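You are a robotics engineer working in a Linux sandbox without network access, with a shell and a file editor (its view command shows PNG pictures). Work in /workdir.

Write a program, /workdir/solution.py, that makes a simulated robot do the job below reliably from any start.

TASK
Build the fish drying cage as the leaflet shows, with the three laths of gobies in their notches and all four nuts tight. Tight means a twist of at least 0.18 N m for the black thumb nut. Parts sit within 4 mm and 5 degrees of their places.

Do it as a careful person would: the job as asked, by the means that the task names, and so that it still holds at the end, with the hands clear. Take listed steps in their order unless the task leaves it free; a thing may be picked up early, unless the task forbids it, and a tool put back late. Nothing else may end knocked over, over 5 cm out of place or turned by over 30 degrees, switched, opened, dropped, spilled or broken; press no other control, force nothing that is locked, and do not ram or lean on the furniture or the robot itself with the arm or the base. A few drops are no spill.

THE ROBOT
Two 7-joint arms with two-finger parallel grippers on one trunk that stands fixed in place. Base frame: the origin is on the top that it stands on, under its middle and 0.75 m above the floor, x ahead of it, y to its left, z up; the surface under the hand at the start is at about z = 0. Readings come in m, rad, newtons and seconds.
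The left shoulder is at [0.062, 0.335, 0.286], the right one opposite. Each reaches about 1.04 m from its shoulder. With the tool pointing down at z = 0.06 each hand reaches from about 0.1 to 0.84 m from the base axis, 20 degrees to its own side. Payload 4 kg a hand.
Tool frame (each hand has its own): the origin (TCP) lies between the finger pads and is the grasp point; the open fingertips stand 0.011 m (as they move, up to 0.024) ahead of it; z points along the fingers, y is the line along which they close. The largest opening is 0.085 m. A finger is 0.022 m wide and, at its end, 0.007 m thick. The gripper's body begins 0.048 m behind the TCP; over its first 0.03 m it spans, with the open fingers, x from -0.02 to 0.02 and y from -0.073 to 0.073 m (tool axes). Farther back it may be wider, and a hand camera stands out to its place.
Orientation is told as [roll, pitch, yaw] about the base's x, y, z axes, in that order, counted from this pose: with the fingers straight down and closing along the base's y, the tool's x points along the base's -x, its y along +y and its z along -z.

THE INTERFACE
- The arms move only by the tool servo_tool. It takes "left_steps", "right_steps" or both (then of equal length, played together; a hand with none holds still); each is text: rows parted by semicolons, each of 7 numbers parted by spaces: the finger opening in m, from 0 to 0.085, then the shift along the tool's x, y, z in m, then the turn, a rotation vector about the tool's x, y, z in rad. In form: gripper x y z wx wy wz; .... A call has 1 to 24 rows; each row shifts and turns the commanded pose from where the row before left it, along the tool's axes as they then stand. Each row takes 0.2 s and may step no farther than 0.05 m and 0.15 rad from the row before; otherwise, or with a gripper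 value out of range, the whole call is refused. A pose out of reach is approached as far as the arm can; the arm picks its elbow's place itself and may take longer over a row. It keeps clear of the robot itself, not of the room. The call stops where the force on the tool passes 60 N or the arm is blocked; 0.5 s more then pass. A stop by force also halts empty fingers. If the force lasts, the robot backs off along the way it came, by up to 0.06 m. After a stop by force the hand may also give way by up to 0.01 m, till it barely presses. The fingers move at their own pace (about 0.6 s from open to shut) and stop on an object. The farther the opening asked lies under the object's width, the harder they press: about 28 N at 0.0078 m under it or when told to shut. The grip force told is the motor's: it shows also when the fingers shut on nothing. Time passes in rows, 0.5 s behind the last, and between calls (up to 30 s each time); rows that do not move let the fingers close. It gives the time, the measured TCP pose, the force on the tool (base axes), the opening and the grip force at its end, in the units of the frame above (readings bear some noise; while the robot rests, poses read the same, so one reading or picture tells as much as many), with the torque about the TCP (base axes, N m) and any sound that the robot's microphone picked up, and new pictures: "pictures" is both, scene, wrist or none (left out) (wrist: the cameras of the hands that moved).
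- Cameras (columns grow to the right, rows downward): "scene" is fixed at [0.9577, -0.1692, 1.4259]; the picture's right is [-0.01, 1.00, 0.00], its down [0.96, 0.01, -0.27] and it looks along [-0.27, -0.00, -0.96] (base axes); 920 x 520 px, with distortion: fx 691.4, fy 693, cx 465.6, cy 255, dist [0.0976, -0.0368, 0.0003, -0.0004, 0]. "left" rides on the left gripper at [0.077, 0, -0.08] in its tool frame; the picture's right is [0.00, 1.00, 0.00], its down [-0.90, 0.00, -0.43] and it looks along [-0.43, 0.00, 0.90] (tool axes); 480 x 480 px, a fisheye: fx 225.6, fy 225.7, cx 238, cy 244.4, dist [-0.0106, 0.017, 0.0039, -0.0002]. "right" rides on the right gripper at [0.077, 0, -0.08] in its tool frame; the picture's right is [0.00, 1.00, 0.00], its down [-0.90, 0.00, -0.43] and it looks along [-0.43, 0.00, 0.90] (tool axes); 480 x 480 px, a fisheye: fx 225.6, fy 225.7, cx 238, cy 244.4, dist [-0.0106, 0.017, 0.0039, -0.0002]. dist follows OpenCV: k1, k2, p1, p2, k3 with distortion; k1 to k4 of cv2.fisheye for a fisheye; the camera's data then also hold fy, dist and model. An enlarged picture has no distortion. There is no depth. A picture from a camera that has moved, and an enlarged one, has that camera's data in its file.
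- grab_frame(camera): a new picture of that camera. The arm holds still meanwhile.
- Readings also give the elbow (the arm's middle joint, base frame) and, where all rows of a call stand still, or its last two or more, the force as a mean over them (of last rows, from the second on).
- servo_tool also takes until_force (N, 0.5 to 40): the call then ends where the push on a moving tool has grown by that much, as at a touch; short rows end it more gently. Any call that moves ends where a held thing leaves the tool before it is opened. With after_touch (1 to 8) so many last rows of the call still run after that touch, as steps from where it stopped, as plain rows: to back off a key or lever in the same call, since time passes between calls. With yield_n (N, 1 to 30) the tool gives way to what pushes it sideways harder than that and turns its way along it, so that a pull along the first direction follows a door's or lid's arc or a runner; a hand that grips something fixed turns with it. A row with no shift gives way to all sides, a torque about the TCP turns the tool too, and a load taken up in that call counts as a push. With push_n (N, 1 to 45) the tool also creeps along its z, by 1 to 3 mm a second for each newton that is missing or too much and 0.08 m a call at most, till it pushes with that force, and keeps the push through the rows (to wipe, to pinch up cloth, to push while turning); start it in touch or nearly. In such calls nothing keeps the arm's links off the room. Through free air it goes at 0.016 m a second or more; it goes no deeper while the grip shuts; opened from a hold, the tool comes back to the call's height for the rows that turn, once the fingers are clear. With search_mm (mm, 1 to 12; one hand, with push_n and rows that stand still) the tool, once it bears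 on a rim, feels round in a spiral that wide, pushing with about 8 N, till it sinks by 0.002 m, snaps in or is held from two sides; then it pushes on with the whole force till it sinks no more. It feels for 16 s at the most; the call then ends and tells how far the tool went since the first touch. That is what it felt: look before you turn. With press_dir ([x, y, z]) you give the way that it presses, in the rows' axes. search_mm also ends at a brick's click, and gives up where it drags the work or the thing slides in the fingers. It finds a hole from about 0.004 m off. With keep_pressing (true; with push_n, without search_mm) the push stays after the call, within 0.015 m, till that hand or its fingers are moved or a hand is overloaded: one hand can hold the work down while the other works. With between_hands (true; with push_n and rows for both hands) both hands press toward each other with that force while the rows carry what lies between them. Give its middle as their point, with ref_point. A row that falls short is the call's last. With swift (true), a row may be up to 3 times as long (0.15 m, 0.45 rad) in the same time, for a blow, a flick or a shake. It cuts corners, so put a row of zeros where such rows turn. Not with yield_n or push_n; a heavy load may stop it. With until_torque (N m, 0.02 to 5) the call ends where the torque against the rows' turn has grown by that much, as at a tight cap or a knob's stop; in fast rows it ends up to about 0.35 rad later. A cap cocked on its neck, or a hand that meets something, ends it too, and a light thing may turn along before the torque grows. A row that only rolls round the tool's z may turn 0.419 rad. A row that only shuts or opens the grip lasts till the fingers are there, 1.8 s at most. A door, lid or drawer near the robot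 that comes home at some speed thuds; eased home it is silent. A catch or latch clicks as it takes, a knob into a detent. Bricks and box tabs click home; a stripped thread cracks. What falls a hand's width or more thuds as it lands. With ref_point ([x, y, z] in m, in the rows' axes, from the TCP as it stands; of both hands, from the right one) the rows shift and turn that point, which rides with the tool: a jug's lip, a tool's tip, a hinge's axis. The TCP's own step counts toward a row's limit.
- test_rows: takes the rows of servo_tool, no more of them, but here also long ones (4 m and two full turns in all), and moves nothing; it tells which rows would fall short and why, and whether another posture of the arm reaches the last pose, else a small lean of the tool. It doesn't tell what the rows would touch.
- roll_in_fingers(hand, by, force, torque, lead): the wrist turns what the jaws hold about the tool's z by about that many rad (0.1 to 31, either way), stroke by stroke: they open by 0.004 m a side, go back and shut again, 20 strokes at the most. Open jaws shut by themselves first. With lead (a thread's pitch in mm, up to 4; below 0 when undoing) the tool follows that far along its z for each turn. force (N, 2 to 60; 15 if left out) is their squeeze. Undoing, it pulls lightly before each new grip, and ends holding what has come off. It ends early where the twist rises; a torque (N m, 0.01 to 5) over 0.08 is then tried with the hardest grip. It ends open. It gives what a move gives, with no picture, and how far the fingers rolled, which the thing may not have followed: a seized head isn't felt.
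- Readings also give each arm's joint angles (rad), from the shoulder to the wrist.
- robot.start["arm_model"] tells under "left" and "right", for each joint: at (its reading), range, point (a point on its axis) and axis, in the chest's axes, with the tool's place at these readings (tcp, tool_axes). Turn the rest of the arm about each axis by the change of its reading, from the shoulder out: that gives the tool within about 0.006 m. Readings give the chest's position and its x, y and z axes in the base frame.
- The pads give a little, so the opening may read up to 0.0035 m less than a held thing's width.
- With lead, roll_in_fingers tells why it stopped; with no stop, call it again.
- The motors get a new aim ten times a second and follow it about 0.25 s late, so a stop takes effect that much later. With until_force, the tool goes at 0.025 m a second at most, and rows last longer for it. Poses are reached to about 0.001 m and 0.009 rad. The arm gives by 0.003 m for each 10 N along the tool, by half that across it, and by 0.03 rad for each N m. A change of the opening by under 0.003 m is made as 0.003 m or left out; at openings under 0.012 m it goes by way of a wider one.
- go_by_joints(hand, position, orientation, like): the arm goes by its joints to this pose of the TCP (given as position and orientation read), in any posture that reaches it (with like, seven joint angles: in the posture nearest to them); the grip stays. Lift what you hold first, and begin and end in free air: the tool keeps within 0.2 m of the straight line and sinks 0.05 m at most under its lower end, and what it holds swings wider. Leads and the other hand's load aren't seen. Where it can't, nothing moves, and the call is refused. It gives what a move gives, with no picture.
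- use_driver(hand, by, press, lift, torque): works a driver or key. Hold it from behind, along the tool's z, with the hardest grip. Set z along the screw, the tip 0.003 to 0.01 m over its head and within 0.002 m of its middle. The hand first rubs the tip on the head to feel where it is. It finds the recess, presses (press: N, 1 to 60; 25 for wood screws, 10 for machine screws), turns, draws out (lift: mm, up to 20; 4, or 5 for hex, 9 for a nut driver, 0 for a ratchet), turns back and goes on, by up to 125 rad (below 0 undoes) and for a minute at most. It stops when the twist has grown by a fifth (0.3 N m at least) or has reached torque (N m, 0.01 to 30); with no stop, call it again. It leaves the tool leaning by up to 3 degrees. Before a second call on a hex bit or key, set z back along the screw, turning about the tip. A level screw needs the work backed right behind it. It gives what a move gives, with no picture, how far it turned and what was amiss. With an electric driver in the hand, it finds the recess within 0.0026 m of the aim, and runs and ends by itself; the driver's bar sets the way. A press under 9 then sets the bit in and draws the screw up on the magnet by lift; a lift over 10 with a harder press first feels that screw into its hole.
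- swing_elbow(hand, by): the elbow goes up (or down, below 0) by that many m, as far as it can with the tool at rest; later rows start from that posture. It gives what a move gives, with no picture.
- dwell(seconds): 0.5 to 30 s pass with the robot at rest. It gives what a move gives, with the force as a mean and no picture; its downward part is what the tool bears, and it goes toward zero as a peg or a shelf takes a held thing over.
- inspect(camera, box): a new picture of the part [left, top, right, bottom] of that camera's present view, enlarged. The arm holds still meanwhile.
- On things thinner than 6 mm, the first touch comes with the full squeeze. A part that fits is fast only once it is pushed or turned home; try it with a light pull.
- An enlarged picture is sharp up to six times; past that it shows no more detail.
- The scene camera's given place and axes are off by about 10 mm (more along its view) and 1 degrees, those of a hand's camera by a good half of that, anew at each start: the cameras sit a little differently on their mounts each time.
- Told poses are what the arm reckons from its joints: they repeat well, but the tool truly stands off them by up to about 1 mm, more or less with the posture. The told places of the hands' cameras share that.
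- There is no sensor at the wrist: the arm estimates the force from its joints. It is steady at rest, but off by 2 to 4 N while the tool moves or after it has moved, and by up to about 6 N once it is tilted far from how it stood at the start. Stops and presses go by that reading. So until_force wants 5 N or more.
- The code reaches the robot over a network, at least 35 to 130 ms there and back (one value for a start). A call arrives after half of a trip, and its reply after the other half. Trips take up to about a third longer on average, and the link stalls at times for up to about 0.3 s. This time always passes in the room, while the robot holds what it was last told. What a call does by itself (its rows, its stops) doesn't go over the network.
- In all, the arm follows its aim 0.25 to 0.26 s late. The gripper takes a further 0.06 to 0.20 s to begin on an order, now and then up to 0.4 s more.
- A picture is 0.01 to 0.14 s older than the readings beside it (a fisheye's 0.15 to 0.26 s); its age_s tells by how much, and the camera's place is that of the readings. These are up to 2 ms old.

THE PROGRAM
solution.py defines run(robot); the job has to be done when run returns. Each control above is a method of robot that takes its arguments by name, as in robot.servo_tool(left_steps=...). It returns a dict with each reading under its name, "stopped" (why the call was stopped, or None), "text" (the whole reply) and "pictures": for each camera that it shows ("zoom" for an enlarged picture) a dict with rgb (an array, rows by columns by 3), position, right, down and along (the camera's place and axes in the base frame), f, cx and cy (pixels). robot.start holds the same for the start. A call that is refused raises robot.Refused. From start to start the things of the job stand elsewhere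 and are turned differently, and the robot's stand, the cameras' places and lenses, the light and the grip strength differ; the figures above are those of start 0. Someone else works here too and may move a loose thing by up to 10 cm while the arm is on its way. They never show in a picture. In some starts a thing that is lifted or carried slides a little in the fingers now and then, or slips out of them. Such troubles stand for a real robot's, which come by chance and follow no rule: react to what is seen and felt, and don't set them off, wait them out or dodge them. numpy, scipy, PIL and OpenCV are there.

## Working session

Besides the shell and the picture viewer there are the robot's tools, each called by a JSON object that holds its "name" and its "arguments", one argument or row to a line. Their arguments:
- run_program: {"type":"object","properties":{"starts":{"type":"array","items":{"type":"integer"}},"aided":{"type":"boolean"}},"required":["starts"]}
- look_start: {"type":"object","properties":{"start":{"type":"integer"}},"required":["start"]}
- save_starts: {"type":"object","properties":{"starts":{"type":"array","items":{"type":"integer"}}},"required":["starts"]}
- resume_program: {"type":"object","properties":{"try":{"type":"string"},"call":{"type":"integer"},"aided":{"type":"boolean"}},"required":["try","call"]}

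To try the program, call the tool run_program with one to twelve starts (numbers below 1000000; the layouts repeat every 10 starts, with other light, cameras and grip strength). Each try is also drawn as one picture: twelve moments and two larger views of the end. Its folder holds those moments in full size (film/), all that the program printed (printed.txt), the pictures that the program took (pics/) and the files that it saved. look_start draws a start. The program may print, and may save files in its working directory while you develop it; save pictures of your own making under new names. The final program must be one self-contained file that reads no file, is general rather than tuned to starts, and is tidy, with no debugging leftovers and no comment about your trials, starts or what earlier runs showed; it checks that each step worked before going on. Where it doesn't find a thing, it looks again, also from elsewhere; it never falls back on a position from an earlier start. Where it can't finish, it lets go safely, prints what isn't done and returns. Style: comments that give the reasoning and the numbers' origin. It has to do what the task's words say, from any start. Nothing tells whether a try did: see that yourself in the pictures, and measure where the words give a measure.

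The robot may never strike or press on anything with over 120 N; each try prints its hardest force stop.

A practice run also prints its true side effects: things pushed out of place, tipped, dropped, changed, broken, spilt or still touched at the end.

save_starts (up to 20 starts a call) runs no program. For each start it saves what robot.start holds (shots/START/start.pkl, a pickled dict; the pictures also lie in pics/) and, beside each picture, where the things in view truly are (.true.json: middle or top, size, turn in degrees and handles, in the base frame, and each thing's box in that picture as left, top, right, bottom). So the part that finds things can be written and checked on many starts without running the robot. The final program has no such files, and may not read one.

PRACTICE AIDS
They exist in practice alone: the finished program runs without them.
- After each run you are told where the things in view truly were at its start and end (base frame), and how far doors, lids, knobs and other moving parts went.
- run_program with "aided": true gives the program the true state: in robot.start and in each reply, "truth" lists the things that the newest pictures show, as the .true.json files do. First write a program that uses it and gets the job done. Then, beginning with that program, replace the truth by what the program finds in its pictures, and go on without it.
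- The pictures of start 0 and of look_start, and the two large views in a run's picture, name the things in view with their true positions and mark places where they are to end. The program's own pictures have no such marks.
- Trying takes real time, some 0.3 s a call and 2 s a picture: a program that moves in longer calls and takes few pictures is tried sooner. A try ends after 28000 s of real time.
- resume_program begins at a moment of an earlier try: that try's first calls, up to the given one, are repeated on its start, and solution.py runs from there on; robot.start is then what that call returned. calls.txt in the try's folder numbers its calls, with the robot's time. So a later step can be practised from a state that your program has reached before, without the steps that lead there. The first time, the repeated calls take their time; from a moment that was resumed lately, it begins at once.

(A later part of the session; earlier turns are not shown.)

```bash
cd /workdir; cat src/60_bench.py src/70_plan.py
```

```text
# ---------------------------------------------------------------- what stands where

KIT = {"base": 1, "roof": 1, "long panel": 2, "lath": 3, "short panel": 2, "post": 4, "nut": 4}  # largest first
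WORK_AREA = ((0.25, -0.72), (0.82, 0.72))  # all that the two hands can reach with the fingers down
MAT = 8 * MM  # the kit's mat above the table; the base's measured height corrects it
# Where a hand looks from (x, y to its own side, quarter turns). Turning the camera between pictures lets
# its tilt on the mount be told from the parts' places. The second round is for what the first one misses.
ROUNDS = (((0.56, 0.46, 0), (0.44, 0.40, 1), (0.47, 0.22, -1), (0.56, 0.13, 0)),
          ((0.62, 0.52, 1), (0.38, 0.55, 0), (0.60, 0.30, -1), (0.42, 0.13, 0)))


class Bench:
    """The kit's parts as they were last seen."""

    def __init__(self, rig):
        self.rig, self.kit, self.holders, self.base, self.mat = rig, [], [], None, MAT

    @property
    def parts(self):
        return [part for part in self.kit if not part.lost]

    def bodies(self):
        return self.rig.hands + self.parts

    def of_kind(self, kind):
        return [part for part in self.parts if part.kind == kind]

    def resting(self, kind):
        return shift(z=self.mat + {"base": BOARD, "lath": RACK_HEIGHT}.get(kind, 0) * MM)

    def clearance(self, part):
        """The height for an upright part's origin at which it passes over everything, the roof's handle included."""
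        return self.base.pose[2, 3] + (ROD_TIP + 25) * MM - part.shape.corners[:, 2].min()

    def obstacles(self, part):
        """What a hand has to keep clear of when it takes a part: the other parts, their holders and the ground."""
        room = Shape()
        lowest = apply(part.place(), part.shape.boxes.reshape(-1, 3))[:, 2].min()
        room.box((-500, -1500, -100), (1500, 1500, np.clip(lowest, self.mat - MAT, self.mat) / MM))
        # The leaflet leans on its easel between the robot and the mat's left half, 260 mm high at the back.
        for front, height in ((220, 280), (320, 140)):
            room.box((-500, self.base.pose[1, 3] / MM - 20, 0), (front, 1500, height))
        return [Body("room", np.eye(4), shape=room.finish())] + [other for other in self.parts + self.holders if other is not part]

    def free_spot(self, hand, part):
        """The tool's pose that stands the part in its hand on the emptiest spot nearby."""
        spots = np.array(list(itertools.product(np.arange(0.42, 0.63, 0.05), hand.side * np.arange(0, 0.51, 0.05))))
        others = [other for other in self.parts + self.holders if other is not part]
        room = np.min([np.linalg.norm(spots - other.place()[:2, 3], axis=1) - other.shape.reach for other in others], axis=0)
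        here = apply(part.place(), part.shape.corners)
        return shift(*spots[room.argmax()] - here[:, :2].mean(0), -here[:, 2].min()) @ hand.pose

    def survey(self):
        """Calibrates the hand cameras and finds the whole kit."""
        rig, views = self.rig, []
        rig.play({hand: hand.poses_along([raised(hand.aim, 0.36 - hand.aim[2, 3])], 0.045) for hand in rig.hands})
        for hand in rig.hands:
            rig.take_posture(hand, looking_down(0.52, hand.side * 0.33, 0.36, PI))
        for stations in ROUNDS:
            for pair in zip(stations, stations[::-1]):  # the hands go the same way, so they stay far apart
                poses = [looking_down(x, hand.side * y, LOOKOUT, PI + hand.side * k * PI / 2) for hand, (x, y, k) in zip(rig.hands, pair)]
                rig.play({hand: hand.poses_along([pose], 0.045) + [pose] * 2 for hand, pose in zip(rig.hands, poses)})
                views += [rig.look(hand) for hand in rig.hands]
            if stations is ROUNDS[0]:
                views += [view for hand in rig.hands for view in self.see_fingers(hand, views)]
            whole = [view for view in views if view.fisheye is not None]
            for kind, count in KIT.items():
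                missing = count - len(self.of_kind(kind))
                if missing:
                    self.kit += find(whole, kind, self.resting(kind), WORK_AREA, missing, self.bodies())
                if kind in ("roof", "nut"):  # after the two boards, and after all parts
                    self.calibrate(views)
            if len(self.kit) == sum(KIT.values()):
                break
        if not self.base:
            raise Trouble("the base is not to be seen")
        self.add_holders()
        for kind, count in KIT.items():
            for _ in range(count - len(self.of_kind(kind))):
                self.kit.append(Part(kind, self.base.pose))
                self.kit[-1].lose()

    def add_holders(self):
        """The pegs, stands and rack are where the parts first stood; the rack is under the middle lath."""
        laths = self.of_kind("lath")
        laths = sorted(laths, key=lambda lath: sum(np.linalg.norm(lath.pose[:3, 3] - other.pose[:3, 3]) for other in laths))
        for part in laths[:1] + self.of_kind("post") + self.of_kind("short panel") + self.of_kind("long panel"):
            self.holders.append(Body("holder", shift(*part.pose[:3, 3]) @ turn(z=heading(part.pose)), shape=holder_shape(part.kind)))

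    def see_fingers(self, hand, views):
        """Finds a camera's place on its hand from the open fingers; the task sheet gives it to about 6 mm."""
        own = [view for view in views if view.camera is hand.camera]
        sweep(own, [hand], hand.camera, (18, 18, 22, 0, 0, 0), [], step=1.3)
        fit(own, [hand], {hand.camera: (6, 6, 6, 12, 12, 12)}, [], (1.5, 1, 0.7, 0.5))
        pads = [[(x, way * (WIDE / 2 + 3 * MM), z) for x in (-0.011, 0.011) for z in (-0.026, 0.011)] for way in (1, -1)]
        close = [self.rig.zoom(hand, apply(hand.pose, pad)) for pad in pads]
        fit(own + close, [hand], {hand.camera: (6, 6, 6, 12, 12, 12)}, [], (0.7, 0.5, 0.3))
        return close

    def calibrate(self, views):
        """Fits the cameras' mounts and all parts together; the arms' own reckoning may be off a little, too."""
        freedom = {part: play_of(part, 3, 30, 3 if part.kind in ("base", "lath") else 1, 2) for part in self.parts}
        freedom.update({hand.camera: (1, 1, 1, 10, 10, 10) for hand in self.rig.hands})
        freedom.update({view.stance: (0.3, 0.3, 0.3, 1, 1, 1) for view in views})
        fit(views, self.bodies(), freedom, self.bodies(), (1.5, 1, 0.7, 0.5, 0.3))
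        for self.base in self.of_kind("base"):
            self.mat = self.base.pose[2, 3] - BOARD * MM

    def look_round(self, centre, margin):
        """Whole and enlarged pictures of a spot from five sides, taken by the nearer hand unless a load is in its view."""
        rig, views = self.rig, []
        hand = min(rig.hands, key=lambda hand: np.linalg.norm(centre[:2] - hand.shoulder[:2]) + 0.3 * bool(hand.load))
        rig.park(rig.other(hand))
        height = LOOKOUT + 0.07 if hand.load else EMPTY_CLEARANCE + 0.02
        hand.grip = hand.grip if hand.load else WIDE
        # The hand circles where the arm is neither folded nor stretched, with the camera on the outside.
        out = centre[:2] - hand.shoulder[:2]
        middle = hand.shoulder[:2] + unit(out) * np.clip(np.linalg.norm(out), 0.42, 0.58)
        # No two sides of a pentagon are parallel, so every line is seen with parallax by some pair.
        for yaw in hand.bearing(shift(*centre)) + PI + 2 * PI * np.arange(-2, 3) / 5:
            rig.travel(hand, hand.within_reach(looking_down(*middle, height, yaw) @ shift(0.04)), height)
            views += [rig.look(hand), rig.zoom(hand, centre, margin)]
        return self.steadied([view for view in views if view])

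    def steadied(self, views):
        """With the wrist wound far, the told pose is off by up to 1 mm and 7 mrad; the known parts correct that."""
        fit(views, self.parts, {view.stance: (1, 1, 1, 4, 4, 4) for view in views}, self.bodies(), (1.5, 1, 0.7, 0.5))
        return views

    def locate_cage(self, views, cage, slide, lift=0.0):
        """Fits the base with all that stands on it, known to within slide (mm); returns how well it then agrees."""
        sweep(views, cage, self.base, (slide, slide, 0, 0, 0, 5 * slide), self.bodies(), step=max(0.7, slide / 6))
        fit(views, cage, {self.base: (1, 1, lift, 0, 0, 3)}, self.bodies(), (0.7, 0.5, 0.3))
        shares, counts = np.array([agreement(views, body, self.bodies()) for body in cage]).T
        note("   base %.2f" % (shares @ counts / max(counts.sum(), 1)), self.base.pose[:3, 3] * 1e3, round(heading(self.base.pose) * 1e3))  # DEBUG
        return shares @ counts / max(counts.sum(), 1)

    def find_cage(self, cage):
        """Looks round the cage, which may have been bumped or moved, and returns the pictures."""
        before = self.base.pose
        views = self.look_round(before[:3, 3], 0.16)
        if self.locate_cage(views, cage, 8) > 0.55:
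            return views
        whole, area = [view for view in views if view.fisheye is not None], (before[:2, 3] - 0.15, before[:2, 3] + 0.15)
        for kind, height in (("base", 0), ("roof", POST_HEIGHT * MM)):
            for pose in proposals(whole, kind, shift(z=before[2, 3] + height), area, 3, self.rig.hands):
                # The board looks the same after half a turn; it will have been turned by less.
                spin = wrap(2 * (heading(pose) - heading(before))) / 2
                self.base.pose = shift(*pose[:2, 3], before[2, 3]) @ turn(z=heading(before) + spin)
                if self.locate_cage(views, cage, 8) > 0.55:
                    return views
        self.base.pose = before
        raise Trouble("the base is not to be seen")

    def review(self, views, centre):
        """What falls may push other loose parts aside or knock them over."""
        for part in self.parts:
            if part.parent is None and part is not self.base and np.linalg.norm(apply(part.pose, part.shape.middle) - centre) < 0.25:
                share, count = agreement(views, part, self.bodies())
                if count > 60 and share < FOUND:
                    _, pose = best_fit(views, part.kind, [part.pose] + leanings(part), [body for body in self.bodies() if body is not part])
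                    part.pose = part.pose if pose is None else pose
                    note("   review", part.kind, "%.2f -> %.2f" % (share, agreement(views, part, self.bodies())[0]))  # DEBUG
                    if agreement(views, part, self.bodies())[0] < 0.5:
                        part.lose()

    def settle(self, part):
        """Heights are seen to about 3 mm only; a part that comes so near the table, the mat or a board rests on it."""
        levels = self.mat + np.array([-MAT / MM, 0, ROOF_THICKNESS, BOARD, BOARD + POST_HEIGHT + ROOF_THICKNESS]) * MM
        gap = min(apply(part.pose, part.shape.points)[:, 2].min() - levels, key=abs)
        if abs(gap) < 3 * MM and part.kind != "lath":  # a lath rests on its fish
            part.pose = raised(part.pose, -gap)

    def identify(self, views, centre):
        """Takes a close look at what these pictures show of the lost parts; returns whether that found one."""
        lost = {part.kind: part for part in self.kit if part.lost}
        guesses = [(*find_stray(views, centre, kind, self.bodies(), [part.pose]), part) for kind, part in lost.items()]
        for share, pose, part in sorted(guesses, key=lambda guess: -guess[0]):
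            note(self.rig.count(), "guess", part.kind, "%.2f" % share, pose is not None and pose[:3, 3] * 1e3)  # DEBUG
            if share > SURE:
                middle = apply(pose, part.shape.middle)
                close = self.look_round(middle, part.shape.reach + 0.01)
                share, pose = find_stray(close, middle, part.kind, self.bodies(), [pose])
                note(self.rig.count(), "close", part.kind, "%.2f" % share, pose is not None and (apply(pose, part.shape.middle) * 1e3, round(np.degrees(np.arccos(np.clip(pose[2, 2], -1, 1))))))  # DEBUG
                if share > FOUND:
                    part.pose, part.lost = pose @ FLIPS[part.kind] if part.kind in FLIPS and pose[2, 2] < 0 else pose, False
                    self.settle(part)
                    SHOW(self, close[1::2], [part], "found")  # DEBUG
                    return True
        return False

    def search(self, everywhere):
        """Looks for the lost parts round the places where they were last, and then, if asked, all over the table."""
        places = [apply(part.pose, part.shape.middle)[:2] for part in self.kit if part.lost]
        if places and everywhere:
            grid = np.array(list(itertools.product((0.42, 0.62), np.arange(-0.6, 0.61, 0.24))))
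            places += list(grid[np.argsort(np.linalg.norm(grid - places[0], axis=1))])
        for place in places:
            if any(part.lost for part in self.kit):
                centre = np.r_[place, 0.04]
                views = self.look_round(centre, 0.18)
                self.review(views, centre)
                while self.identify(views, centre):
                    pass


# ---------------------------------------------------------------- where parts go, and how they are held

class Seat:
    """A part's place in the cage, in the base's frame. entry is how far above it the fit begins (m)."""

    def __init__(self, kind, x, y, z, yaw, entry):
        self.kind, self.entry = kind, entry * MM
        self.nominal = shift(x * MM, y * MM, z * MM) @ turn(z=yaw)
        self.plan = None  # how it was filled

    def variants(self):
        """The turns that look the same once the part is in."""
        count = {"post": 1, "nut": 8}.get(self.kind, 2)
        return [turn(z=2 * PI * k / count) for k in range(count)]


def leaflet():
    """The leaflet's steps 2 to 7 (step 1 is the base itself), each with its seats."""
    (a, b), top = CORNERS[0], POST_HEIGHT + ROOF_THICKNESS
    # A post's grooves face its two neighbours; a lath's lower bar meets the panels first.
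    return [[Seat("post", x, y, 0, PI + k * PI / 2, ROD_TIP) for k, (x, y) in enumerate(CORNERS)],
            [Seat("short panel", x, 0, 0, PI / 2, POST_HEIGHT) for x in (a, -a)],
            [Seat("long panel", 0, y, 0, 0, POST_HEIGHT) for y in (b, -b)],
            [Seat("lath", x, 0, PANEL_HEIGHT - NOTCH_DEPTH, PI / 2, NOTCH_DEPTH + 7) for x in NOTCHES],
            [Seat("roof", 0, 0, POST_HEIGHT, 0, ROD_TIP - POST_HEIGHT)],
            [Seat("nut", x, y, top, 0, ROD_TIP - top) for x, y in CORNERS]]


class Grasp:
    """A tool pose in a part's frame, from the fingertips' pose and the width between them (mm)."""

    def __init__(self, tips, width, cost=0.0, slack=18):
        self.pose, self.cost = tips @ shift(z=-fingertip(width * MM)), cost
        self.width, self.opening = width * MM, (width + slack) * MM

    def fits(self, opening):
        """The pads give by up to 3.5 mm (task sheet)."""
        return self.width - 4 * MM < opening < self.width + 1.5 * MM


# How wide each part is in the fingers and at what height of it the fingertips end (mm): over the whole top
# bar of a panel, short of a lath's fish, clear of the roof's board, over the whole head of a nut.
TOP_HOLDS = {"post": (24, POST_HEIGHT - 32), "short panel": (6, PANEL_HEIGHT - 21), "long panel": (6, PANEL_HEIGHT - 27),
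             "lath": (8, -5), "roof": (15.6, ROOF_THICKNESS + 3), "nut": (28, 3.5)}


@functools.cache
def top_grasps(kind):
    """The grasps from above with which a part can be put in. Leaning about the closing axis adds reach."""
    width, height = TOP_HOLDS[kind]
    count = {"post": 4, "nut": 8}.get(kind, 2)
    # A leaning pad's lower corner dips by about 7 mm times the lean.
    return [Grasp(shift(z=(height + 7 * abs(lean)) * MM) @ turn(z=2 * PI * k / count) @ DOWN @ turn(y=lean), width, 10 * abs(lean))
            for lean in ((0,) if kind in ("nut", "post") else (0, 0.2, -0.2, 0.35, -0.35)) for k in range(count)]


def pinches(kind):
    """Where else a part can be held: a spot, the way the fingers close, its width, and how far the tips pass it (mm)."""
    x, y, z = np.eye(3)
    if kind == "post":
        return [((0, 0, h), axis, 24, past) for h in (20, 45, 67, 90, 115) for axis in (x, y) for past in (9, 3)]
    if kind == "nut":
        return [((0, 0, 10), (np.cos(a), np.sin(a), 0), 28, past) for a in PI * np.arange(4) / 4 for past in (5, 2)] + [((0, 0, 8), z, 16, 7)]
    if kind == "roof":
        return [((0, 0, 21), y, 15.6, 9)] + [((a, b, 4), z, 8, 14) for a, b in ((108, 0), (-108, 0), (0, 73), (0, -73))]
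    if kind == "lath":
        return [((a, 0, 1), y, 8, 6) for a in (-55, -28, 0, 28, 55)] + [((a, 0, 0.5), z, 15, 3) for a in (-61, 61)]
    a, top = SHAPES[kind].corners[:, 0].max() / MM - 8, PANEL_HEIGHT - 8 - NOTCH_DEPTH * (kind == "long panel")
    bars = [((way * a, 0, h), x) for way in (1, -1) for h in (40, 66, 93)] + [((b, 0, 8), z) for b in (-28, 0, 28)]
    bars += [((b, 0, top), z) for b in (-28, 0, 28) if kind == "short panel"]
    # A panel that lies flat can only be taken across a bar, with one fingertip just over the gauze.
    return [(spot, y, 6, 11) for spot, _ in bars] + [(spot, across, 16, -0.7) for spot, across in bars]


@functools.cache
def all_grasps(kind):
    """The grasps from above, and those from all sides in which the gripper's body stays clear of the part."""
    part, grasps = Body(kind, np.eye(4)), list(top_grasps(kind))
    for spot, closing, width, past in pinches(kind):
        hand = gripper_shape((width + 1) * MM, with_camera=True)
        lever = np.linalg.norm(np.array(spot) * MM - part.shape.middle)
        for y in (np.array(closing, float), -np.array(closing, float)):
            first = np.array([0, 0, 1.0]) if abs(y[2]) < 0.5 else np.array([1.0, 0, 0])
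            for angle in PI * np.arange(16) / 8:
                z = turn(*(angle * y))[:3, :3] @ first
                # A long lever, a shallow bite and a pad that stands on its corner all make for a weaker hold.
                cost = 0.3 + 8 * lever + 0.5 * (past < 5) + 0.3 * abs(np.sin(2 * angle))
                grasp = Grasp(frame((spot + past * z) * MM, np.c_[np.cross(y, z), y, z]), width, cost)
                if not overlap(Body("hand", grasp.pose, shape=hand), part, -0.4 * MM):
                    grasps.append(grasp)
    return grasps


class Plan:
    """Which hand puts which part into which seat, and how."""

    def __init__(self, hand, part, grasp, seat, variant):
        self.hand, self.part, self.grasp, self.seat, self.variant = hand, part, grasp, seat, variant
        # Once it is in: whether it was seen to sit, is tight (a nut), and has passed its last check, after how many tries.
        self.seen, self.tight, self.final, self.tries = False, False, False, 0


class Hold(Body):
    """A part in a hand. Its own pose is how far the part lies off the grasp that was meant."""

    def __init__(self, hand, part, grasp):
        # The pads centre and square the part; along them it stays as it stood.
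        x, _, z, _, pivot, _ = untwist(inverse(hand.pose) @ part.place() @ grasp.pose)
        super().__init__("hold", shift(x, 0, z) @ turn(y=pivot), hand)
        self.part, self.grasp, self.home = part, grasp, None  # home: the tool's pose when it was picked up
        part.parent, part.pose = self, inverse(grasp.pose)

    def tool_for(self, pose):
        """The tool's pose that puts the part at a pose."""
        return pose @ inverse(self.pose @ self.part.pose)


def strain(hand, tool):
    """A cost for long reach, for a wound-up wrist and for leaning far."""
    reach = np.linalg.norm(tool[:2, 3] - hand.shoulder[:2])
    return 20 * max(reach - 0.55, 0) + 0.2 * wrap(heading(tool) - hand.bearing(tool)) ** 2 + 4 * max(0.9 + tool[2, 2], 0)


def clear(grasp, tools, obstacles):
    """Whether the open gripper keeps 1 mm from the obstacles in all of these poses."""
    bulk = gripper_shape(grasp.opening, with_camera=True)
    return not any(overlap(Body("hand", tool, shape=bulk), other, 1 * MM) for tool in tools for other in obstacles)


MEETING = np.array([0.5, 0, 0.45])  # where the hands pass a part on: midway between them, over all else
APART = 0.14  # how far to its own side each hand waits before and after
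HAND_OVER = 3  # its cost: it is a risk of its own, as large as that of a very long reach


def meeting(giver, held, taker, wanted):
    """A pose of the part in mid-air at which two hands can hold it with these grasps, or None."""
    left, right = (held.pose, wanted.pose)[::giver.side]
    if left[:3, 2] @ right[:3, 2] > 0.4:  # the forearms have to lie well apart
        return None
    for first, second in ((held, wanted), (wanted, held)):
        closed = Body("hand", second.pose, shape=gripper_shape(second.width, with_camera=True))
        if not clear(first, [first.pose, first.pose @ shift(z=-0.03)], [closed]):
            return None
    # The hands mirror each other, pointing as far down as their grasps allow, or else more forward.
    across, together = unit(right[:3, 2] - left[:3, 2]), left[:3, 2] + right[:3, 2]
    opposed = np.linalg.norm(together) < 0.1
    up = -unit(np.cross(across, np.cross(left[:3, 0] if opposed else together, across)))
    for pitch in PI * np.arange(8) / 4 if opposed else (0, 0.5, 1.0):
        axes = turn(y=-pitch)[:3, :3] @ np.array([np.cross(across, up), across, up])
        pose = frame(MEETING - axes @ (left[:3, 3] + right[:3, 3]) / 2, axes)
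        if all(hand.posture_for(shift(y=hand.side * aside) @ pose @ grasp.pose) is not None
               for aside in (0, APART) for hand, grasp in ((giver, held), (taker, wanted))):
            return pose
    return None


class Planner:
    """Chooses hands and grasps. A leg is a hand with its grasp; a part may need several legs to its seat."""

    def __init__(self, bench):
        self.bench, self.hands = bench, bench.rig.hands
        self.failed = []  # tool poses at which taking a part went wrong

    def pick_cost(self, hand, part, grasp):
        tool = part.place() @ grasp.pose
        again = sum(np.abs(tool - other).max() < 0.1 and np.linalg.norm((tool - other)[:3, 3]) < 0.01 for other in self.failed)
        return grasp.cost + strain(hand, tool) + 0.2 * np.linalg.norm(hand.aim[:2, 3] - tool[:2, 3]) + 2 * again

    def can_pick(self, hand, part, grasp):
        tool = part.place() @ grasp.pose
        over = tool @ shift(z=-0.05)
        way = [tool, tool @ shift(z=-0.025), over] + [raised(over, h) for h in (0.04, 0.08, 0.12)]
        return (tool[2, 2] < -0.45 and clear(grasp, way, self.bench.obstacles(part))
                and all(hand.posture_for(T) is not None for T in (tool, raised(tool, 0.04))))

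    def seated(self, plan):
        return self.bench.base.pose @ plan.seat.nominal @ plan.variant

    def put_cost(self, plan):
        return strain(plan.hand, self.seated(plan) @ plan.grasp.pose)

    def can_put(self, plan):
        tool = self.seated(plan) @ plan.grasp.pose
        high = raised(tool, self.bench.clearance(plan.part) - self.seated(plan)[2, 3])
        others = [other for other in self.bench.parts if other is not plan.part]
        return clear(plan.grasp, [tool], others) and all(plan.hand.posture_for(T) is not None for T in (high, tool))

    def endings(self, part, seats):
        return [Plan(hand, part, grasp, seat, variant) for hand in self.hands for grasp in top_grasps(part.kind)
                for seat in seats for variant in seat.variants()]

    def direct(self, parts, seats):
        """The most comfortable way to bring one of the parts straight to one of the seats, or None."""
        options, least = [], np.full((len(parts), len(seats)), np.inf)
        for i, part in enumerate(parts):
            for plan in self.endings(part, seats):
                pair, cost = (i, seats.index(plan.seat)), self.pick_cost(plan.hand, part, plan.grasp) + self.put_cost(plan)
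                options.append((pair, cost, plan))
                least[pair] = min(least[pair], cost)
        # Parts and seats are paired as a whole, lest the last part be left with a seat that no hand can bring it to.
        pairs = set(zip(*linear_sum_assignment(least)))
        can_pick = functools.cache(self.can_pick)
        for _, _, plan in sorted(options, key=lambda option: (option[0] not in pairs, option[1])):
            if can_pick(plan.hand, plan.part, plan.grasp) and self.can_put(plan):
                return plan
        return None

    def route(self, part, seats, first_legs):
        """The cheapest chain of hand-overs from one of the first legs (cost, hand, grasp): its cost, legs and plan."""
        tops, endings, queue, done, order = top_grasps(part.kind), {}, [], set(), itertools.count()
        for plan in sorted(self.endings(part, seats), key=self.put_cost):
            endings.setdefault((plan.hand, plan.grasp), []).append(plan)

        def offer(cost, legs, plan=None):
            """A leg without a grasp from above needs at least one more hand-over."""
            heapq.heappush(queue, (cost + HAND_OVER * (legs[-1][1] not in tops), next(order), cost, legs, plan))

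        for cost, hand, grasp in first_legs:
            offer(cost, [(hand, grasp)])
        # A best-first search; reach and clearance take time, so they are tested only when a leg's turn comes.
        while queue:
            _, _, cost, legs, plan = heapq.heappop(queue)
            if plan:
                return cost, legs, plan
            leg = hand, grasp = legs[-1]
            if leg in done or not (meeting(*legs[-2], *leg) is not None if legs[1:] else hand.load or self.can_pick(hand, part, grasp)):
                continue
            done.add(leg)
            for plan in itertools.islice(filter(self.can_put, endings.get(leg, [])[:8]), 1):
                offer(cost + self.put_cost(plan), legs, plan)
            if len(legs) < 4:
                for wanted in all_grasps(part.kind) if len(done) < 100 else tops:
                    offer(cost + HAND_OVER + wanted.cost, legs + [(self.bench.rig.other(hand), wanted)])
        return np.inf, [], None

    def route_from_rest(self, part, seats):
        """The best legs and plan for a part that lies anyhow. One whose two ends are alike may go in either way up."""
        routes = []
        for pose in [part.pose] + ([part.pose @ FLIPS[part.kind]] if part.kind in FLIPS and not standing(part) else []):
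            part.pose = pose
            first_legs = [(self.pick_cost(hand, part, grasp), hand, grasp) for hand in self.hands for grasp in all_grasps(part.kind)]
            routes.append((*self.route(part, seats, first_legs), pose))
        _, legs, plan, part.pose = min(routes, key=lambda route: route[0])
        return legs, plan

    def choose(self, parts, seats):
        """The legs and the plan for the next part: one in a hand first, then a stray one, which may lie in the way."""
        for hand in self.hands:
            if hand.load:
                return self.route(hand.load.part, seats, [(0, hand, hand.load.grasp)])[1:]
        for part in sorted(parts, key=lambda part: not part.strayed):
            plan = None if part.strayed else self.direct(parts, seats)
            legs, plan = ([(plan.hand, plan.grasp)], plan) if plan else self.route_from_rest(part, seats)
            if plan:
                return legs, plan
        return [], None
```

```bash
cd /workdir; cat src/75_hands.py
```

```text
# ---------------------------------------------------------------- taking parts, passing them on, letting go

# The spots of a part that are worth an enlarged picture (mm, in its own frame).
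MARKS = {"post": [(0, 0, 0), (0, 0, POST_HEIGHT)], "nut": [(0, 0, NUT_HEIGHT)], "lath": [(64, 0, 8), (-64, 0, 8)],
         "short panel": [(x, 0, z) for x in (50, -50) for z in (0, PANEL_HEIGHT)],
         "long panel": [(x, 0, PANEL_HEIGHT) for x in (80, -80)], "roof": [(x, y, ROOF_THICKNESS) for x, y in CORNERS]}
TURN_STEP = np.radians(0.5)


class Handling:
    def __init__(self, robot):
        self.rig = Rig(robot)
        self.bench = Bench(self.rig)
        self.planner = Planner(self.bench)

    def observe(self, hand, part):
        """The hand camera's picture, and enlargements of the part's marks on the camera's side."""
        views = [self.rig.look(hand)]
        for mark in apply(part.place(), np.array(MARKS[part.kind]) * MM):
            if apply(inverse(hand.pose), mark)[0] > -0.03:
                views.append(self.rig.zoom(hand, mark, 24 * MM))
        return [view for view in views if view]

    def observe_twice(self, hand, part, station, height=EMPTY_CLEARANCE):
        """A thin part shows little from straight above; so the camera first looks past one of its faces."""
        aside = min((shift(*station[:2, :2] @ (-0.08, y), max(height - station[2, 3], 0)) @ station for y in (0.06, -0.06)),
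                    key=lambda pose: np.linalg.norm(pose[:2, 3] - hand.shoulder[:2]))
        views = []
        for pose in (hand.within_reach(aside), station):
            self.rig.travel(hand, pose, height)
            views += self.observe(hand, part)
        return views

    def measure_hold(self, hand, views):
        """A part can slide along the pads, and pivot between them; a thin or a short one shows only its depth."""
        hold = hand.load
        spans = (2, 0, 10, 0, 80, 0) if hold.part.kind in ("post", "roof") else (0, 0, 10, 0, 0, 0)
        for _ in range(2):  # a slide may be longer than one sweep reaches
            share = refit(views, hold.part, hold, spans, (0.3, 0.2, 1, 3, 2, 2), self.bench.bodies(), 0.02)
        return share

    def align(self, hand, body, goal, within=0.58):
        """Nudges the hand till a body that rides on it is at the goal, to within so many of the arm's steps."""
        for nudge in range(4):
            view = self.rig.look(hand)
            T = body.place()
            # The arm takes up poses in steps of 1 mm and half a degree, so only whole steps are asked for.
            spin = untwist(goal @ inverse(T))[3:] / TURN_STEP
            spin = TURN_STEP * np.round(spin) * (np.abs(spin) > within)
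            way = (goal[:3, 3] - T[:3, 3] - np.cross(spin, T[:3, 3] - hand.pose[:3, 3])) / MM
            way = MM * np.round(way) * (np.abs(way) > (within, within, 1.2))
            note("   miss", untwist(inverse(goal) @ T) * 1e3)  # DEBUG
            if np.linalg.norm(way) > 0.02:
                raise Trouble(f"the {hand.name} hand does not get where it is sent")
            if nudge == 3 or not (spin.any() or way.any()):
                return view
            self.rig.move(hand, frame(hand.aim[:3, 3] + way, turn(*spin)[:3, :3] @ hand.aim[:3, :3]), rest=2)

    def close_on(self, hand, part, grasp, goal):
        """Brings the open fingers round a part, along their own length, and shuts them. Returns what went wrong."""
        rig, opening, before = self.rig, hand.grip, goal @ shift(z=-0.035)
        rig.move(hand, before)
        if rig.move(hand, goal, stride=0.006, rest=2, until_force=10):
            problem = f"the fingers met something on the way to the {part.kind}"
        elif not still_there([self.align(hand, hand, goal, within=1.3)], part, self.bench.bodies()):
            problem = f"the {part.kind} has been moved"
        else:
            rig.set_grip(hand, 0)
            note("   opening", round(hand.opening * 1e3, 1), hand.squeeze, hand.force)  # DEBUG
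            if grasp.fits(hand.opening):
                return None
            problem = f"the fingers did not close on the {part.kind}"
            rig.set_grip(hand, opening)
        rig.move(hand, before, stride=0.02)
        return problem

    def take(self, hand, part, grasp, doubt=4):
        """Books a part to the hand that has closed on it, and measures its place along the pads, known to doubt (mm)."""
        hand.load = Hold(hand, part, grasp)
        views = self.observe(hand, part)
        before = hand.load.pose  # DEBUG
        refit(views, part, hand.load, (doubt, 0, 0, 0, 0, 0), (1, 0.4, 0.1, 3, 1, 4), self.bench.bodies(), 0.03)
        note(self.rig.count(), "   held share %.2f" % agreement(views, part, self.bench.bodies())[0], untwist(before) * 1e3, "->", untwist(hand.load.pose) * 1e3)  # DEBUG
        SHOW(self, views, [part], "held")  # DEBUG

    def pick(self, hand, part, grasp):
        rig, bench = self.rig, self.bench
        rig.park(rig.other(hand))
        hand.grip = grasp.opening
        # With the fingers leaning far, the camera hangs lower than they do.
        goal = part.pose @ grasp.pose
        views = self.observe_twice(hand, part, goal @ shift(z=-0.05), EMPTY_CLEARANCE + 0.1 * (1 + goal[2, 2]))
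        before = part.pose  # DEBUG
        seen = any(lay_on(views, part, bench.bodies(), slide) > SURE - 0.1 * part.strayed for slide in (2.5, 5))
        note(rig.count(), "pick", part.kind, hand.name, "share %.2f" % agreement(views, part, bench.bodies())[0], "moved", untwist(inverse(before) @ part.pose) * 1e3, part.pose[:3, 3] * 1e3)  # DEBUG
        SHOW(self, views, [part], "pick")  # DEBUG
        # A leaning panel is taken half upright, which leaves it free on both sides in its stand.
        tilt = untwist(turn(z=-heading(part.pose)) @ part.pose)[3] if "panel" in part.kind and standing(part) else 0
        goal = part.pose @ turn(x=-tilt / 2) @ grasp.pose
        hand.grip = min(WIDE, hand.grip + 2 * abs(apply(inverse(goal), (part.pose @ grasp.pose)[:3, 3])[1]))
        problem = self.close_on(hand, part, grasp, goal) if seen else f"the {part.kind} is not where it was"
        if problem:
            self.planner.failed.append(goal)
            part.lose()
            raise Trouble(problem)
        self.take(hand, part, grasp)
        hand.load.home = hand.aim
        # No part weighs over 4 N; a harder pull means that it is caught on something.
        up = part.place()[:3, 2] if standing(part) else np.array([0, 0, 1])
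        if rig.move(hand, shift(*0.035 * up) @ hand.aim, stride=0.005, until_force=15):
            self.planner.failed.append(goal)
            self.set_down(hand)
            raise Trouble(f"the {part.kind} is caught on something")

    def let_go(self, hand):
        hold, hand.load = hand.load, None
        hold.part.attach(None)
        self.rig.set_grip(hand, hold.grasp.opening)

    def set_down(self, hand):
        """Puts a part back where the hand took it, or else on a free spot; a post is unlikely to meet its peg again."""
        rig, part, target = self.rig, hand.load.part, hand.load.home
        if target is None or np.linalg.norm(hand.aim[:3, 3] - target[:3, 3]) > 0.04:
            target = self.bench.free_spot(hand, part) if target is None or part.kind == "post" else target
            rig.travel(hand, hand.within_reach(raised(target, LOOKOUT + 0.03 - target[2, 3])), LOOKOUT + 0.03)
        rig.move(hand, raised(target, -3 * MM), stride=0.005, until_force=8)
        self.let_go(hand)
        part.lose()
        rig.move(hand, hand.aim @ shift(z=-0.04), stride=0.02)

    def hand_over(self, giver, taker, grasp):
        """Passes a part to the other hand in mid-air, which is how a fallen part is turned upright."""
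        rig, hold, part = self.rig, giver.load, giver.load.part
        pose = meeting(giver, hold.grasp, taker, grasp)
        goal, taker.grip = pose @ grasp.pose, grasp.opening
        rig.park(taker)
        rig.travel(giver, self.waiting(giver, giver.aim), MEETING[2] - 0.05, rest=0)
        try:
            rig.take_posture(giver, shift(y=giver.side * APART) @ pose @ hold.grasp.pose)
            rig.take_posture(taker, shift(y=taker.side * APART) @ goal)
            rig.move(taker, goal @ shift(z=-0.1), rest=2)
            rig.move(giver, pose @ hold.grasp.pose, stride=0.03, rest=2)
            views = self.observe(taker, part)
            share = refit(views + self.observe(giver, part), part, hold, (6, 0, 10, 0, 200, 0), (1, 0.5, 1, 10, 20, 10), self.bench.bodies(), 0.03)
            note(rig.count(), "meeting share %.2f" % share, untwist(hold.pose) * 1e3)  # DEBUG
            SHOW(self, views, [part], "meet")  # DEBUG
            # The two arms reckon a little differently, so the last word is the taker's.
            rig.move(taker, part.place() @ grasp.pose @ shift(z=-0.045), rest=2)
            views += self.observe(taker, part)
            share = refit(views, part, hold, (3, 3, 3, 0, 0, 0), (2, 2, 2, 15, 15, 15), self.bench.bodies(), 0.03)
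            note(rig.count(), "   taker share %.2f" % share, untwist(hold.pose) * 1e3)  # DEBUG
            SHOW(self, views[::-1], [part], "take")  # DEBUG
            problem = self.close_on(taker, part, grasp, part.place() @ grasp.pose) if share > 0.45 else f"the {part.kind} has turned in the fingers"
            if problem:
                raise Trouble(problem)
            giver.load = None
            self.take(taker, part, grasp)
            rig.set_grip(giver, hold.grasp.opening)
        finally:
            self.separate()

    def waiting(self, hand, tool):
        """A pose high up on the hand's own side, with the tool turned as given; a part needs room to swing."""
        return hand.within_reach(frame(MEETING + (0, hand.side * (0.28 if hand.load else 0.5), 0), tool[:3, :3]))

    def separate(self):
        """The empty hand draws back first; then both go to their own sides and turn their fingers down."""
        hands = sorted(self.rig.hands, key=lambda hand: bool(hand.load))
        for hand in hands:
            back = hand.aim @ shift(z=0 if hand.load else -0.06)
            self.rig.move(hand, back, frame((back[0, 3], hand.side * max(hand.side * back[1, 3], APART), back[2, 3]), back[:3, :3]), stride=0.03)
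        for hand in hands:
            self.rig.take_posture(hand, self.waiting(hand, looking_down(0, 0, 0, PI)))
```

```bash
cd /workdir; cat src/80_job.py
```

```text
# ---------------------------------------------------------------- the job

# Where a part is tried, in turn, if it does not go in (mm). The fits catch from about 1 mm off, so the
# aim is tried twice and then on two rings round it.
SEARCH = [(0, 0)] * 2 + [(r * np.cos(a), r * np.sin(a)) for r, count in ((1.2, 5), (2.3, 9))
                         for a in 4 * PI * np.arange(count) / count]
TIGHT = 0.3  # N m; the task asks for 0.18, and the wrist's twist is only an estimate
# How far a seated part may be measured off (mm and mrad). The task allows 4 mm and 87 mrad; a part that
# rests on a rim is at least 4.5 mm high or 60 mrad aslant.
LEEWAY = np.array([3.5, 3.5, 3.8, 35, 35, 150]) * MM
SQUARE = np.radians(2.5)  # a post that is turned by more is put straight; that is half of what the task allows
PATIENCE = 6  # setbacks in a row before giving up


class Job(Handling):
    def __init__(self, robot):
        super().__init__(robot)
        self.steps = leaflet()

    def seats(self, kind=None):
        return [seat for step in self.steps for seat in step if kind in (None, seat.kind)]

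    def cage(self):
        return [self.bench.base] + [seat.plan.part for seat in self.seats() if seat.plan]

    # ---- fitting

    def seat_pose(self, plan):
        """Where the part has to go, as the two posts or panels that take it really stand within their play."""
        seat, nominal = plan.seat, self.bench.base.pose @ plan.seat.nominal
        if seat.kind in ("post", "roof", "nut"):
            return nominal @ plan.variant
        mouths = []
        for support in sorted(self.seats("long panel" if seat.kind == "lath" else "post"),
                              key=lambda other: np.linalg.norm(other.nominal[:2, 3] - seat.nominal[:2, 3]))[:2]:
            along = apply(inverse(seat.nominal), support.nominal[:3, 3])[0]
            # A groove's middle is 9 mm from its post's axis.
            along -= 0 if seat.kind == "lath" else np.sign(along) * 9 * MM
            found = inverse(nominal) @ support.plan.part.place() @ inverse(support.nominal @ support.plan.variant) @ seat.nominal
            mouths.append((along, *(apply(found, (along, 0, seat.entry))[:2] - (along, 0))))
        (a, xa, ya), (b, xb, yb) = mouths
        return nominal @ shift((xa + xb) / 2, (ya + yb) / 2) @ turn(z=(ya - yb) / (a - b)) @ plan.variant

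    def measure_base(self, views, lift=0.0):
        """The base is loose, and each arm reckons its place a little differently."""
        before = self.bench.base.pose
        if sum(map(len, contours(views, self.cage(), self.bench.bodies()))) < 150:  # the roof in a hand hides it
            return
        if self.bench.locate_cage(views, self.cage(), 3, lift) < 0.5:
            self.bench.base.pose = before
            raise Trouble("the base is not where it was")

    def height_left(self, plan):
        return plan.part.place()[2, 3] - self.seat_pose(plan)[2, 3]

    def study(self, plan, part):
        """The empty hand measures the base over a seat, with the arm much as it stands to fill it."""
        hand, over = plan.hand, self.planner.seated(plan) @ plan.grasp.pose
        self.rig.park(self.rig.other(hand))
        over[2, 3] = max(over[2, 3] + 0.06, EMPTY_CLEARANCE)
        views = self.observe_twice(hand, part, hand.within_reach(over))
        self.measure_base(views, lift=0.3)
        return views

    def lower(self, plan, height, **options):
        """Straight down till the part is this high over its seat. Returns whether it touched something first."""
        return self.rig.move(plan.hand, raised(plan.hand.aim, height - self.height_left(plan)), **options)

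    def insert(self, plan):
        """Goes down into the seat. Returns whether the part got there, or as near as a slide in the fingers explains."""
        entry = plan.seat.entry
        # 6 N is the gentlest stop that the arm's force estimate allows. A nut meets its thread 6 mm down the rod.
        touched = self.lower(plan, entry - 8 * MM, stride=0.002, rest=2, until_force=6)
        note(self.rig.count(), "   peck", touched, untwist(inverse(raised(self.seat_pose(plan), entry)) @ plan.part.place()) * 1e3, plan.hand.force)  # DEBUG
        if plan.part.kind == "nut":
            self.measure_hold(plan.hand, self.observe(plan.hand, plan.part))
            return self.height_left(plan) < entry - 3.5 * MM
        # The arm strays by a millimetre on a long way down, which would twist the posts; so it goes in stages.
        for height in np.arange(entry - 40 * MM, 15 * MM, -40 * MM):
            touched = touched or self.lower(plan, height, rest=2, until_force=10)
            if not touched:
                self.align(plan.hand, plan.part, raised(self.seat_pose(plan), self.height_left(plan)), within=0.9)
        touched = touched or self.lower(plan, -2.5 * MM, stride=0.003, until_force=6)
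        note("   home", touched, untwist(inverse(self.seat_pose(plan)) @ plan.part.place()) * 1e3, plan.hand.force)  # DEBUG
        return self.height_left(plan) < min(25 * MM, entry / 2)

    def level(self, plan, over):
        """A lath that caught at one end has pivoted, unseen from edge on; set down beside its notches, it turns back."""
        aside = frame(over[:3, 3] + 12 * MM * over[:3, 1], over[:3, :3])
        self.rig.move(plan.hand, aside)
        self.lower(plan, plan.seat.entry - 14 * MM, stride=0.002, until_force=12)
        note("   levelled at", self.height_left(plan) * 1e3)  # DEBUG
        self.rig.move(plan.hand, aside, over, rest=2)

    def carry_over(self, hand, pose, height):
        """Brings the part in a hand over a pose, at least this high and clear of the cage."""
        target, safe = hand.load.tool_for(pose), self.bench.clearance(hand.load.part) - pose[2, 3]
        self.rig.travel(hand, hand.within_reach(raised(target, max(height, safe))), target[2, 3] + safe)

    def take_afresh(self, plan):
        """How a panel has shifted in the fingers can't be seen from edge on. So it is stood across the base's
        tray, which levels it, and the loosened fingers slide down to their first hold."""
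        rig, hand, panel, grasp = self.rig, plan.hand, plan.part, plan.grasp
        aslant = 0.44 * (panel.kind == "long panel")  # that keeps its ends 12 mm from the short panels
        spot = self.bench.base.pose @ frame((0, 0, TRAY[2] * MM), (plan.seat.nominal @ plan.variant @ turn(z=aslant))[:3, :3])
        self.carry_over(hand, spot, 0)
        if rig.move(hand, hand.load.tool_for(raised(spot, 0.035)), stride=0.005, until_force=10):
            raise Trouble(f"the {panel.kind} met something over the tray")
        rig.move(hand, hand.load.tool_for(raised(spot, -0.012)), stride=0.002, until_force=10)
        note(rig.count(), "   stood at", (panel.place()[2, 3] - spot[2, 3]) * 1e3)  # DEBUG
        home, hand.load = hand.load.home, None
        panel.parent, panel.pose = None, spot
        rig.set_grip(hand, 13 * MM)  # any narrower opening is reached by way of a wider one
        rig.move(hand, spot @ grasp.pose, stride=0.005, rest=2)
        rig.set_grip(hand, 0)
        self.take(hand, panel, grasp, doubt=12)
        hand.load.home = home

    def hover(self, plan, gap):
        """Brings the part this high over its seat. Returns the pictures taken on the way, or None if it met something."""
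        hand, part = plan.hand, plan.part
        # The first look is from high enough to see the seat past the part; the second from just over it.
        self.carry_over(hand, self.seat_pose(plan), plan.seat.entry + 45 * MM)
        views = self.observe(hand, part)
        SHOW(self, views, self.bench.parts, "far")  # DEBUG
        share = self.measure_hold(hand, views)
        note(self.rig.count(), "far share %.2f" % share, untwist(hand.load.pose) * 1e3, hand.force)  # DEBUG
        self.measure_base(views)
        if self.rig.move(hand, hand.load.tool_for(raised(self.seat_pose(plan), gap)), stride=0.01, rest=2, until_force=10):
            return None
        views += self.observe(hand, part)
        SHOW(self, views[-1:], self.bench.parts, "hover")  # DEBUG
        return views

    def put(self, plan):
        rig, hand, part, seat = self.rig, plan.hand, plan.part, plan.seat
        rig.park(rig.other(hand))
        gap = seat.entry + (15 if plan.grasp.width < 10 * MM else 9) * MM  # a thin part's depth in the fingers is less well seen
        views = self.hover(plan, gap)
        for x, y in SEARCH:
            if views:
                self.measure_base(views)
                self.align(hand, part, shift(x * MM, y * MM, gap) @ self.seat_pose(plan))
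                over = hand.aim
                if self.insert(plan):
                    break
                rig.move(hand, over, stride=0.02, rest=2)
            if "panel" in part.kind:
                self.take_afresh(plan)
                views = self.hover(plan, gap)
            elif views:
                if part.kind == "lath":
                    self.level(plan, over)
                views = self.observe(hand, part)
                self.measure_hold(hand, views)
            else:
                raise Trouble(f"the {part.kind} met something on its way down")
        else:
            self.set_down(hand)
            raise Trouble(f"the {part.kind} does not go in")
        hand.load, seat.plan = None, plan
        part.parent, part.pose = self.bench.base, inverse(self.bench.base.pose) @ self.seat_pose(plan)
        if part.kind == "nut":
            self.screw(plan)
        rig.set_grip(hand, plan.grasp.opening)
        rig.move(hand, raised(hand.aim, 0.05), stride=0.03)

    def screw(self, plan):
        """The M6 rods' pitch is 1 mm, and a nut has some 6 turns to go; one call makes two to three."""
        for _ in range(5):
            reply = self.rig.call("roll_in_fingers", hand=plan.hand.name, by=31, torque=TIGHT, lead=1.0)
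            note("   roll", plan.hand.pose[:3, 3] * 1e3, plan.hand.force)  # DEBUG
            plan.hand.aim = plan.hand.pose
            if reply["stopped"]:
                break
        plan.tight = "torque asked for" in (reply["stopped"] or "")

    # ---- checking

    def inspect(self, seat):
        """Measures a part in the cage from two places and returns how far it is off (in the seat's axes).

        A part that does not sit is booked as loose again, so that it will be taken and put in anew.
        """
        bench, plan = self.bench, seat.plan
        part, seated = plan.part, seat.nominal @ plan.variant
        views = self.study(plan, part)
        spans = {"post": (2.5, 2.5, 8, 0, 0, 120), "nut": (1.5, 1.5, 14, 0, 0, 0), "roof": (1.5, 1.5, 9, 80, 60, 0),
                 "lath": (2.5, 2.5, 9, 0, 80, 30)}.get(part.kind, (1.5, 1.5, 9, 0, 0, 0))
        freedom = np.array({"post": (1, 1, 0.7, 3, 3, 50), "nut": (1, 1, 3, 1, 1, 0)}.get(part.kind, (1.5, 1.5, 1, 8, 8, 15)))
        share = refit(views, part, part, spans, freedom, bench.bodies(), 0.04)
        off = untwist(inverse(seated) @ part.pose)
        note(self.rig.count(), "   placed", part.kind, "share %.2f" % share, off * 1e3)  # DEBUG
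        SHOW(self, views, bench.parts, "placed")  # DEBUG
        if share < SURE - 0.1:
            seat.plan = None
            part.lose()
            raise Trouble(f"the {part.kind} is not in its place")
        if (np.abs(off) < LEEWAY).all():
            # Its height is now known better than it is seen, and will tell the base's in later pictures.
            part.pose = seated @ twist(off * (1, 1, 0, 1, 1, 1))
            fit(views, [part], {part: freedom * (1, 1, 0, 1, 1, 1)}, bench.bodies(), (0.7, 0.5, 0.3))
        elif part.kind == "nut":
            plan.tight = False  # it has caught the thread and must not be pulled
        else:
            seat.plan, part.strayed = None, True
            part.attach(None)
            raise Trouble(f"the {part.kind} does not sit")
        plan.seen = True
        return off

    def regrip(self, plan, grasp):
        """Shuts the fingers on a part in the cage."""
        hand, part = plan.hand, plan.part
        hand.grip = grasp.opening
        self.rig.travel(hand, raised(part.place() @ grasp.pose, 0.05))
        self.measure_base(self.observe(hand, part))
        problem = self.close_on(hand, part, grasp, part.place() @ grasp.pose)
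        if problem:
            raise Trouble(problem)

    def release(self, hand, grasp):
        self.rig.set_grip(hand, grasp.opening)
        self.rig.move(hand, raised(hand.aim, 0.05), stride=0.03)

    def square(self, seat):
        """A panel that brushes a groove's wall turns the post; it is taken by two corners and turned back."""
        plan, hand, post = seat.plan, seat.plan.hand, seat.plan.part
        yaw = self.inspect(seat)[5]
        plan.tries += 1
        plan.final = abs(yaw) < SQUARE or plan.tries > 3 and abs(yaw) < 2 * SQUARE
        if plan.final:
            return
        # The corners beside the grooves are 33.6 mm apart; 5 mm outward, the pads clear the panels.
        grasps = [Grasp(shift(-3.5 * MM, -3.5 * MM, (POST_HEIGHT - 12) * MM) @ turn(z=a) @ DOWN, 33.6) for a in (PI / 4, -3 * PI / 4)]
        grasp = min(grasps, key=lambda grasp: strain(hand, post.place() @ grasp.pose))
        self.regrip(plan, grasp)
        axis = shift(*post.place()[:3, 3])
        self.rig.move(hand, axis @ turn(z=-yaw) @ inverse(axis) @ hand.aim, rest=2)
        post.pose = post.pose @ turn(z=-yaw)
        self.release(hand, grasp)

    def tighten(self, seat):
        """Once all four nuts are on, each is tried again: the later ones may have drawn the roof down."""
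        plan = seat.plan
        plan.tries += 1
        self.rig.park(self.rig.other(plan.hand))
        self.regrip(plan, plan.grasp)
        self.screw(plan)
        self.release(plan.hand, plan.grasp)
        self.inspect(seat)
        plan.final = plan.tight
        if not plan.tight:
            raise Trouble("a nut does not come tight")

    # ---- the order of work

    def fill(self, seats):
        """Brings a part to one of these seats."""
        kind = seats[0].kind
        loose = [part for part in self.bench.of_kind(kind) if part not in self.cage()]
        legs, plan = self.planner.choose(loose, seats)
        if plan is None:
            for part in loose:
                if part.parent is None:
                    part.lose()
            raise Trouble(f"no hand can bring a {kind} to its place" if loose else f"a {kind} is not to be seen")
        note("plan", [(hand.name, untwist(grasp.pose) * (1e3, 1e3, 1e3, 57.3, 57.3, 57.3), grasp.width * 1e3) for hand, grasp in legs] if legs[1:] else "")  # DEBUG
        if not legs[0][0].load:
            if kind == "roof":  # once in the hand, it hides the cage
                self.study(plan, Body(kind, self.planner.seated(plan)))
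            self.pick(legs[0][0], plan.part, legs[0][1])
        for (giver, _), (taker, grasp) in zip(legs, legs[1:]):
            self.hand_over(giver, taker, grasp)
        self.put(plan)

    def next_task(self):
        """What is to be done next, as a method and its arguments; None when the cage is finished."""
        if not self.bench.base:
            return (self.bench.survey,)
        for seat in self.seats():
            if seat.plan and not seat.plan.seen:
                return self.inspect, seat
        for seats in self.steps:
            empty = [seat for seat in seats if not seat.plan]
            if empty and seats[0].kind == "roof":  # the last moment at which the posts can be got at
                for seat in self.seats("post"):
                    if not seat.plan.final:
                        return self.square, seat
            if empty:
                return self.fill, empty
        unsure = [seat for seat in self.seats("nut") if not seat.plan.final]
        return (self.tighten, min(unsure, key=lambda seat: seat.plan.tries)) if unsure else None

    def rise(self):
        """Lifts both hands; an arm that has wound itself into an odd posture takes the usual one again."""
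        for hand in self.rig.hands:
            try:
                self.rig.move(hand, hand.within_reach(raised(hand.aim, max(LOOKOUT + 0.07 * bool(hand.load) - hand.aim[2, 3], 0))))
            except Trouble:
                if hand.pose[2, 3] < LOOKOUT - 0.05:
                    raise
            usual = hand.posture_for(hand.aim, any_roll=True)
            if usual is None or np.abs(usual - hand.joints)[:6].max() > 1.5:
                self.rig.take_posture(hand, self.waiting(hand, looking_down(0, 0, 0, PI)))

    def recover(self, setbacks):
        """After a setback nothing is taken for granted: lost parts are sought, and the cage is checked."""
        self.rise()
        for hand in self.rig.hands:
            if hand.load and setbacks % 3 == 0:  # a new grasp may do better
                self.set_down(hand)
        if not self.bench.base:
            return
        self.bench.search(everywhere=setbacks in (2, 4))
        views = self.bench.find_cage(self.cage())
        for seat in self.seats("lath"):  # they lie loose in their notches
            if seat.plan and not still_there(views, seat.plan.part, self.bench.bodies()):
                seat.plan.part.lose()
                seat.plan = None

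    def build(self):
        setbacks = 0
        for _ in range(120):  # 16 parts and their checks make about 45 tasks
            try:
                if setbacks:
                    self.recover(setbacks)
                task = self.next_task()
                if task is None:
                    return
                SNAP(self, task)  # DEBUG
                task[0](*task[1:])
                setbacks = 0
            except Trouble as trouble:
                print("Setback:", trouble)
                note("SETBACK", self.rig.count(), trouble)  # DEBUG
                setbacks += 1
                if setbacks > PATIENCE:
                    return

    def finish(self):
        """Lets go of whatever is still held, clears the hands and tells what is left undone."""
        try:
            self.rise()
            for hand in self.rig.hands:
                if hand.load:
                    self.set_down(hand)
                self.rig.park(hand)
        except Trouble as trouble:
            print("Setback:", trouble)
        undone = [f"a {seat.kind} is missing" for seat in self.seats() if not (seat.plan and seat.plan.seen)]
        undone += ["a nut is not known to be tight" for seat in self.seats("nut") if seat.plan and not seat.plan.final]
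        print("Not done: " + "; ".join(undone) if undone else "The cage is built and all four nuts are tight.")


def run(robot):
    job = Job(robot)
    job.build()
    job.finish()
def SHOW(*a): pass  # DEBUG
def SNAP(*a): pass  # DEBUG
```

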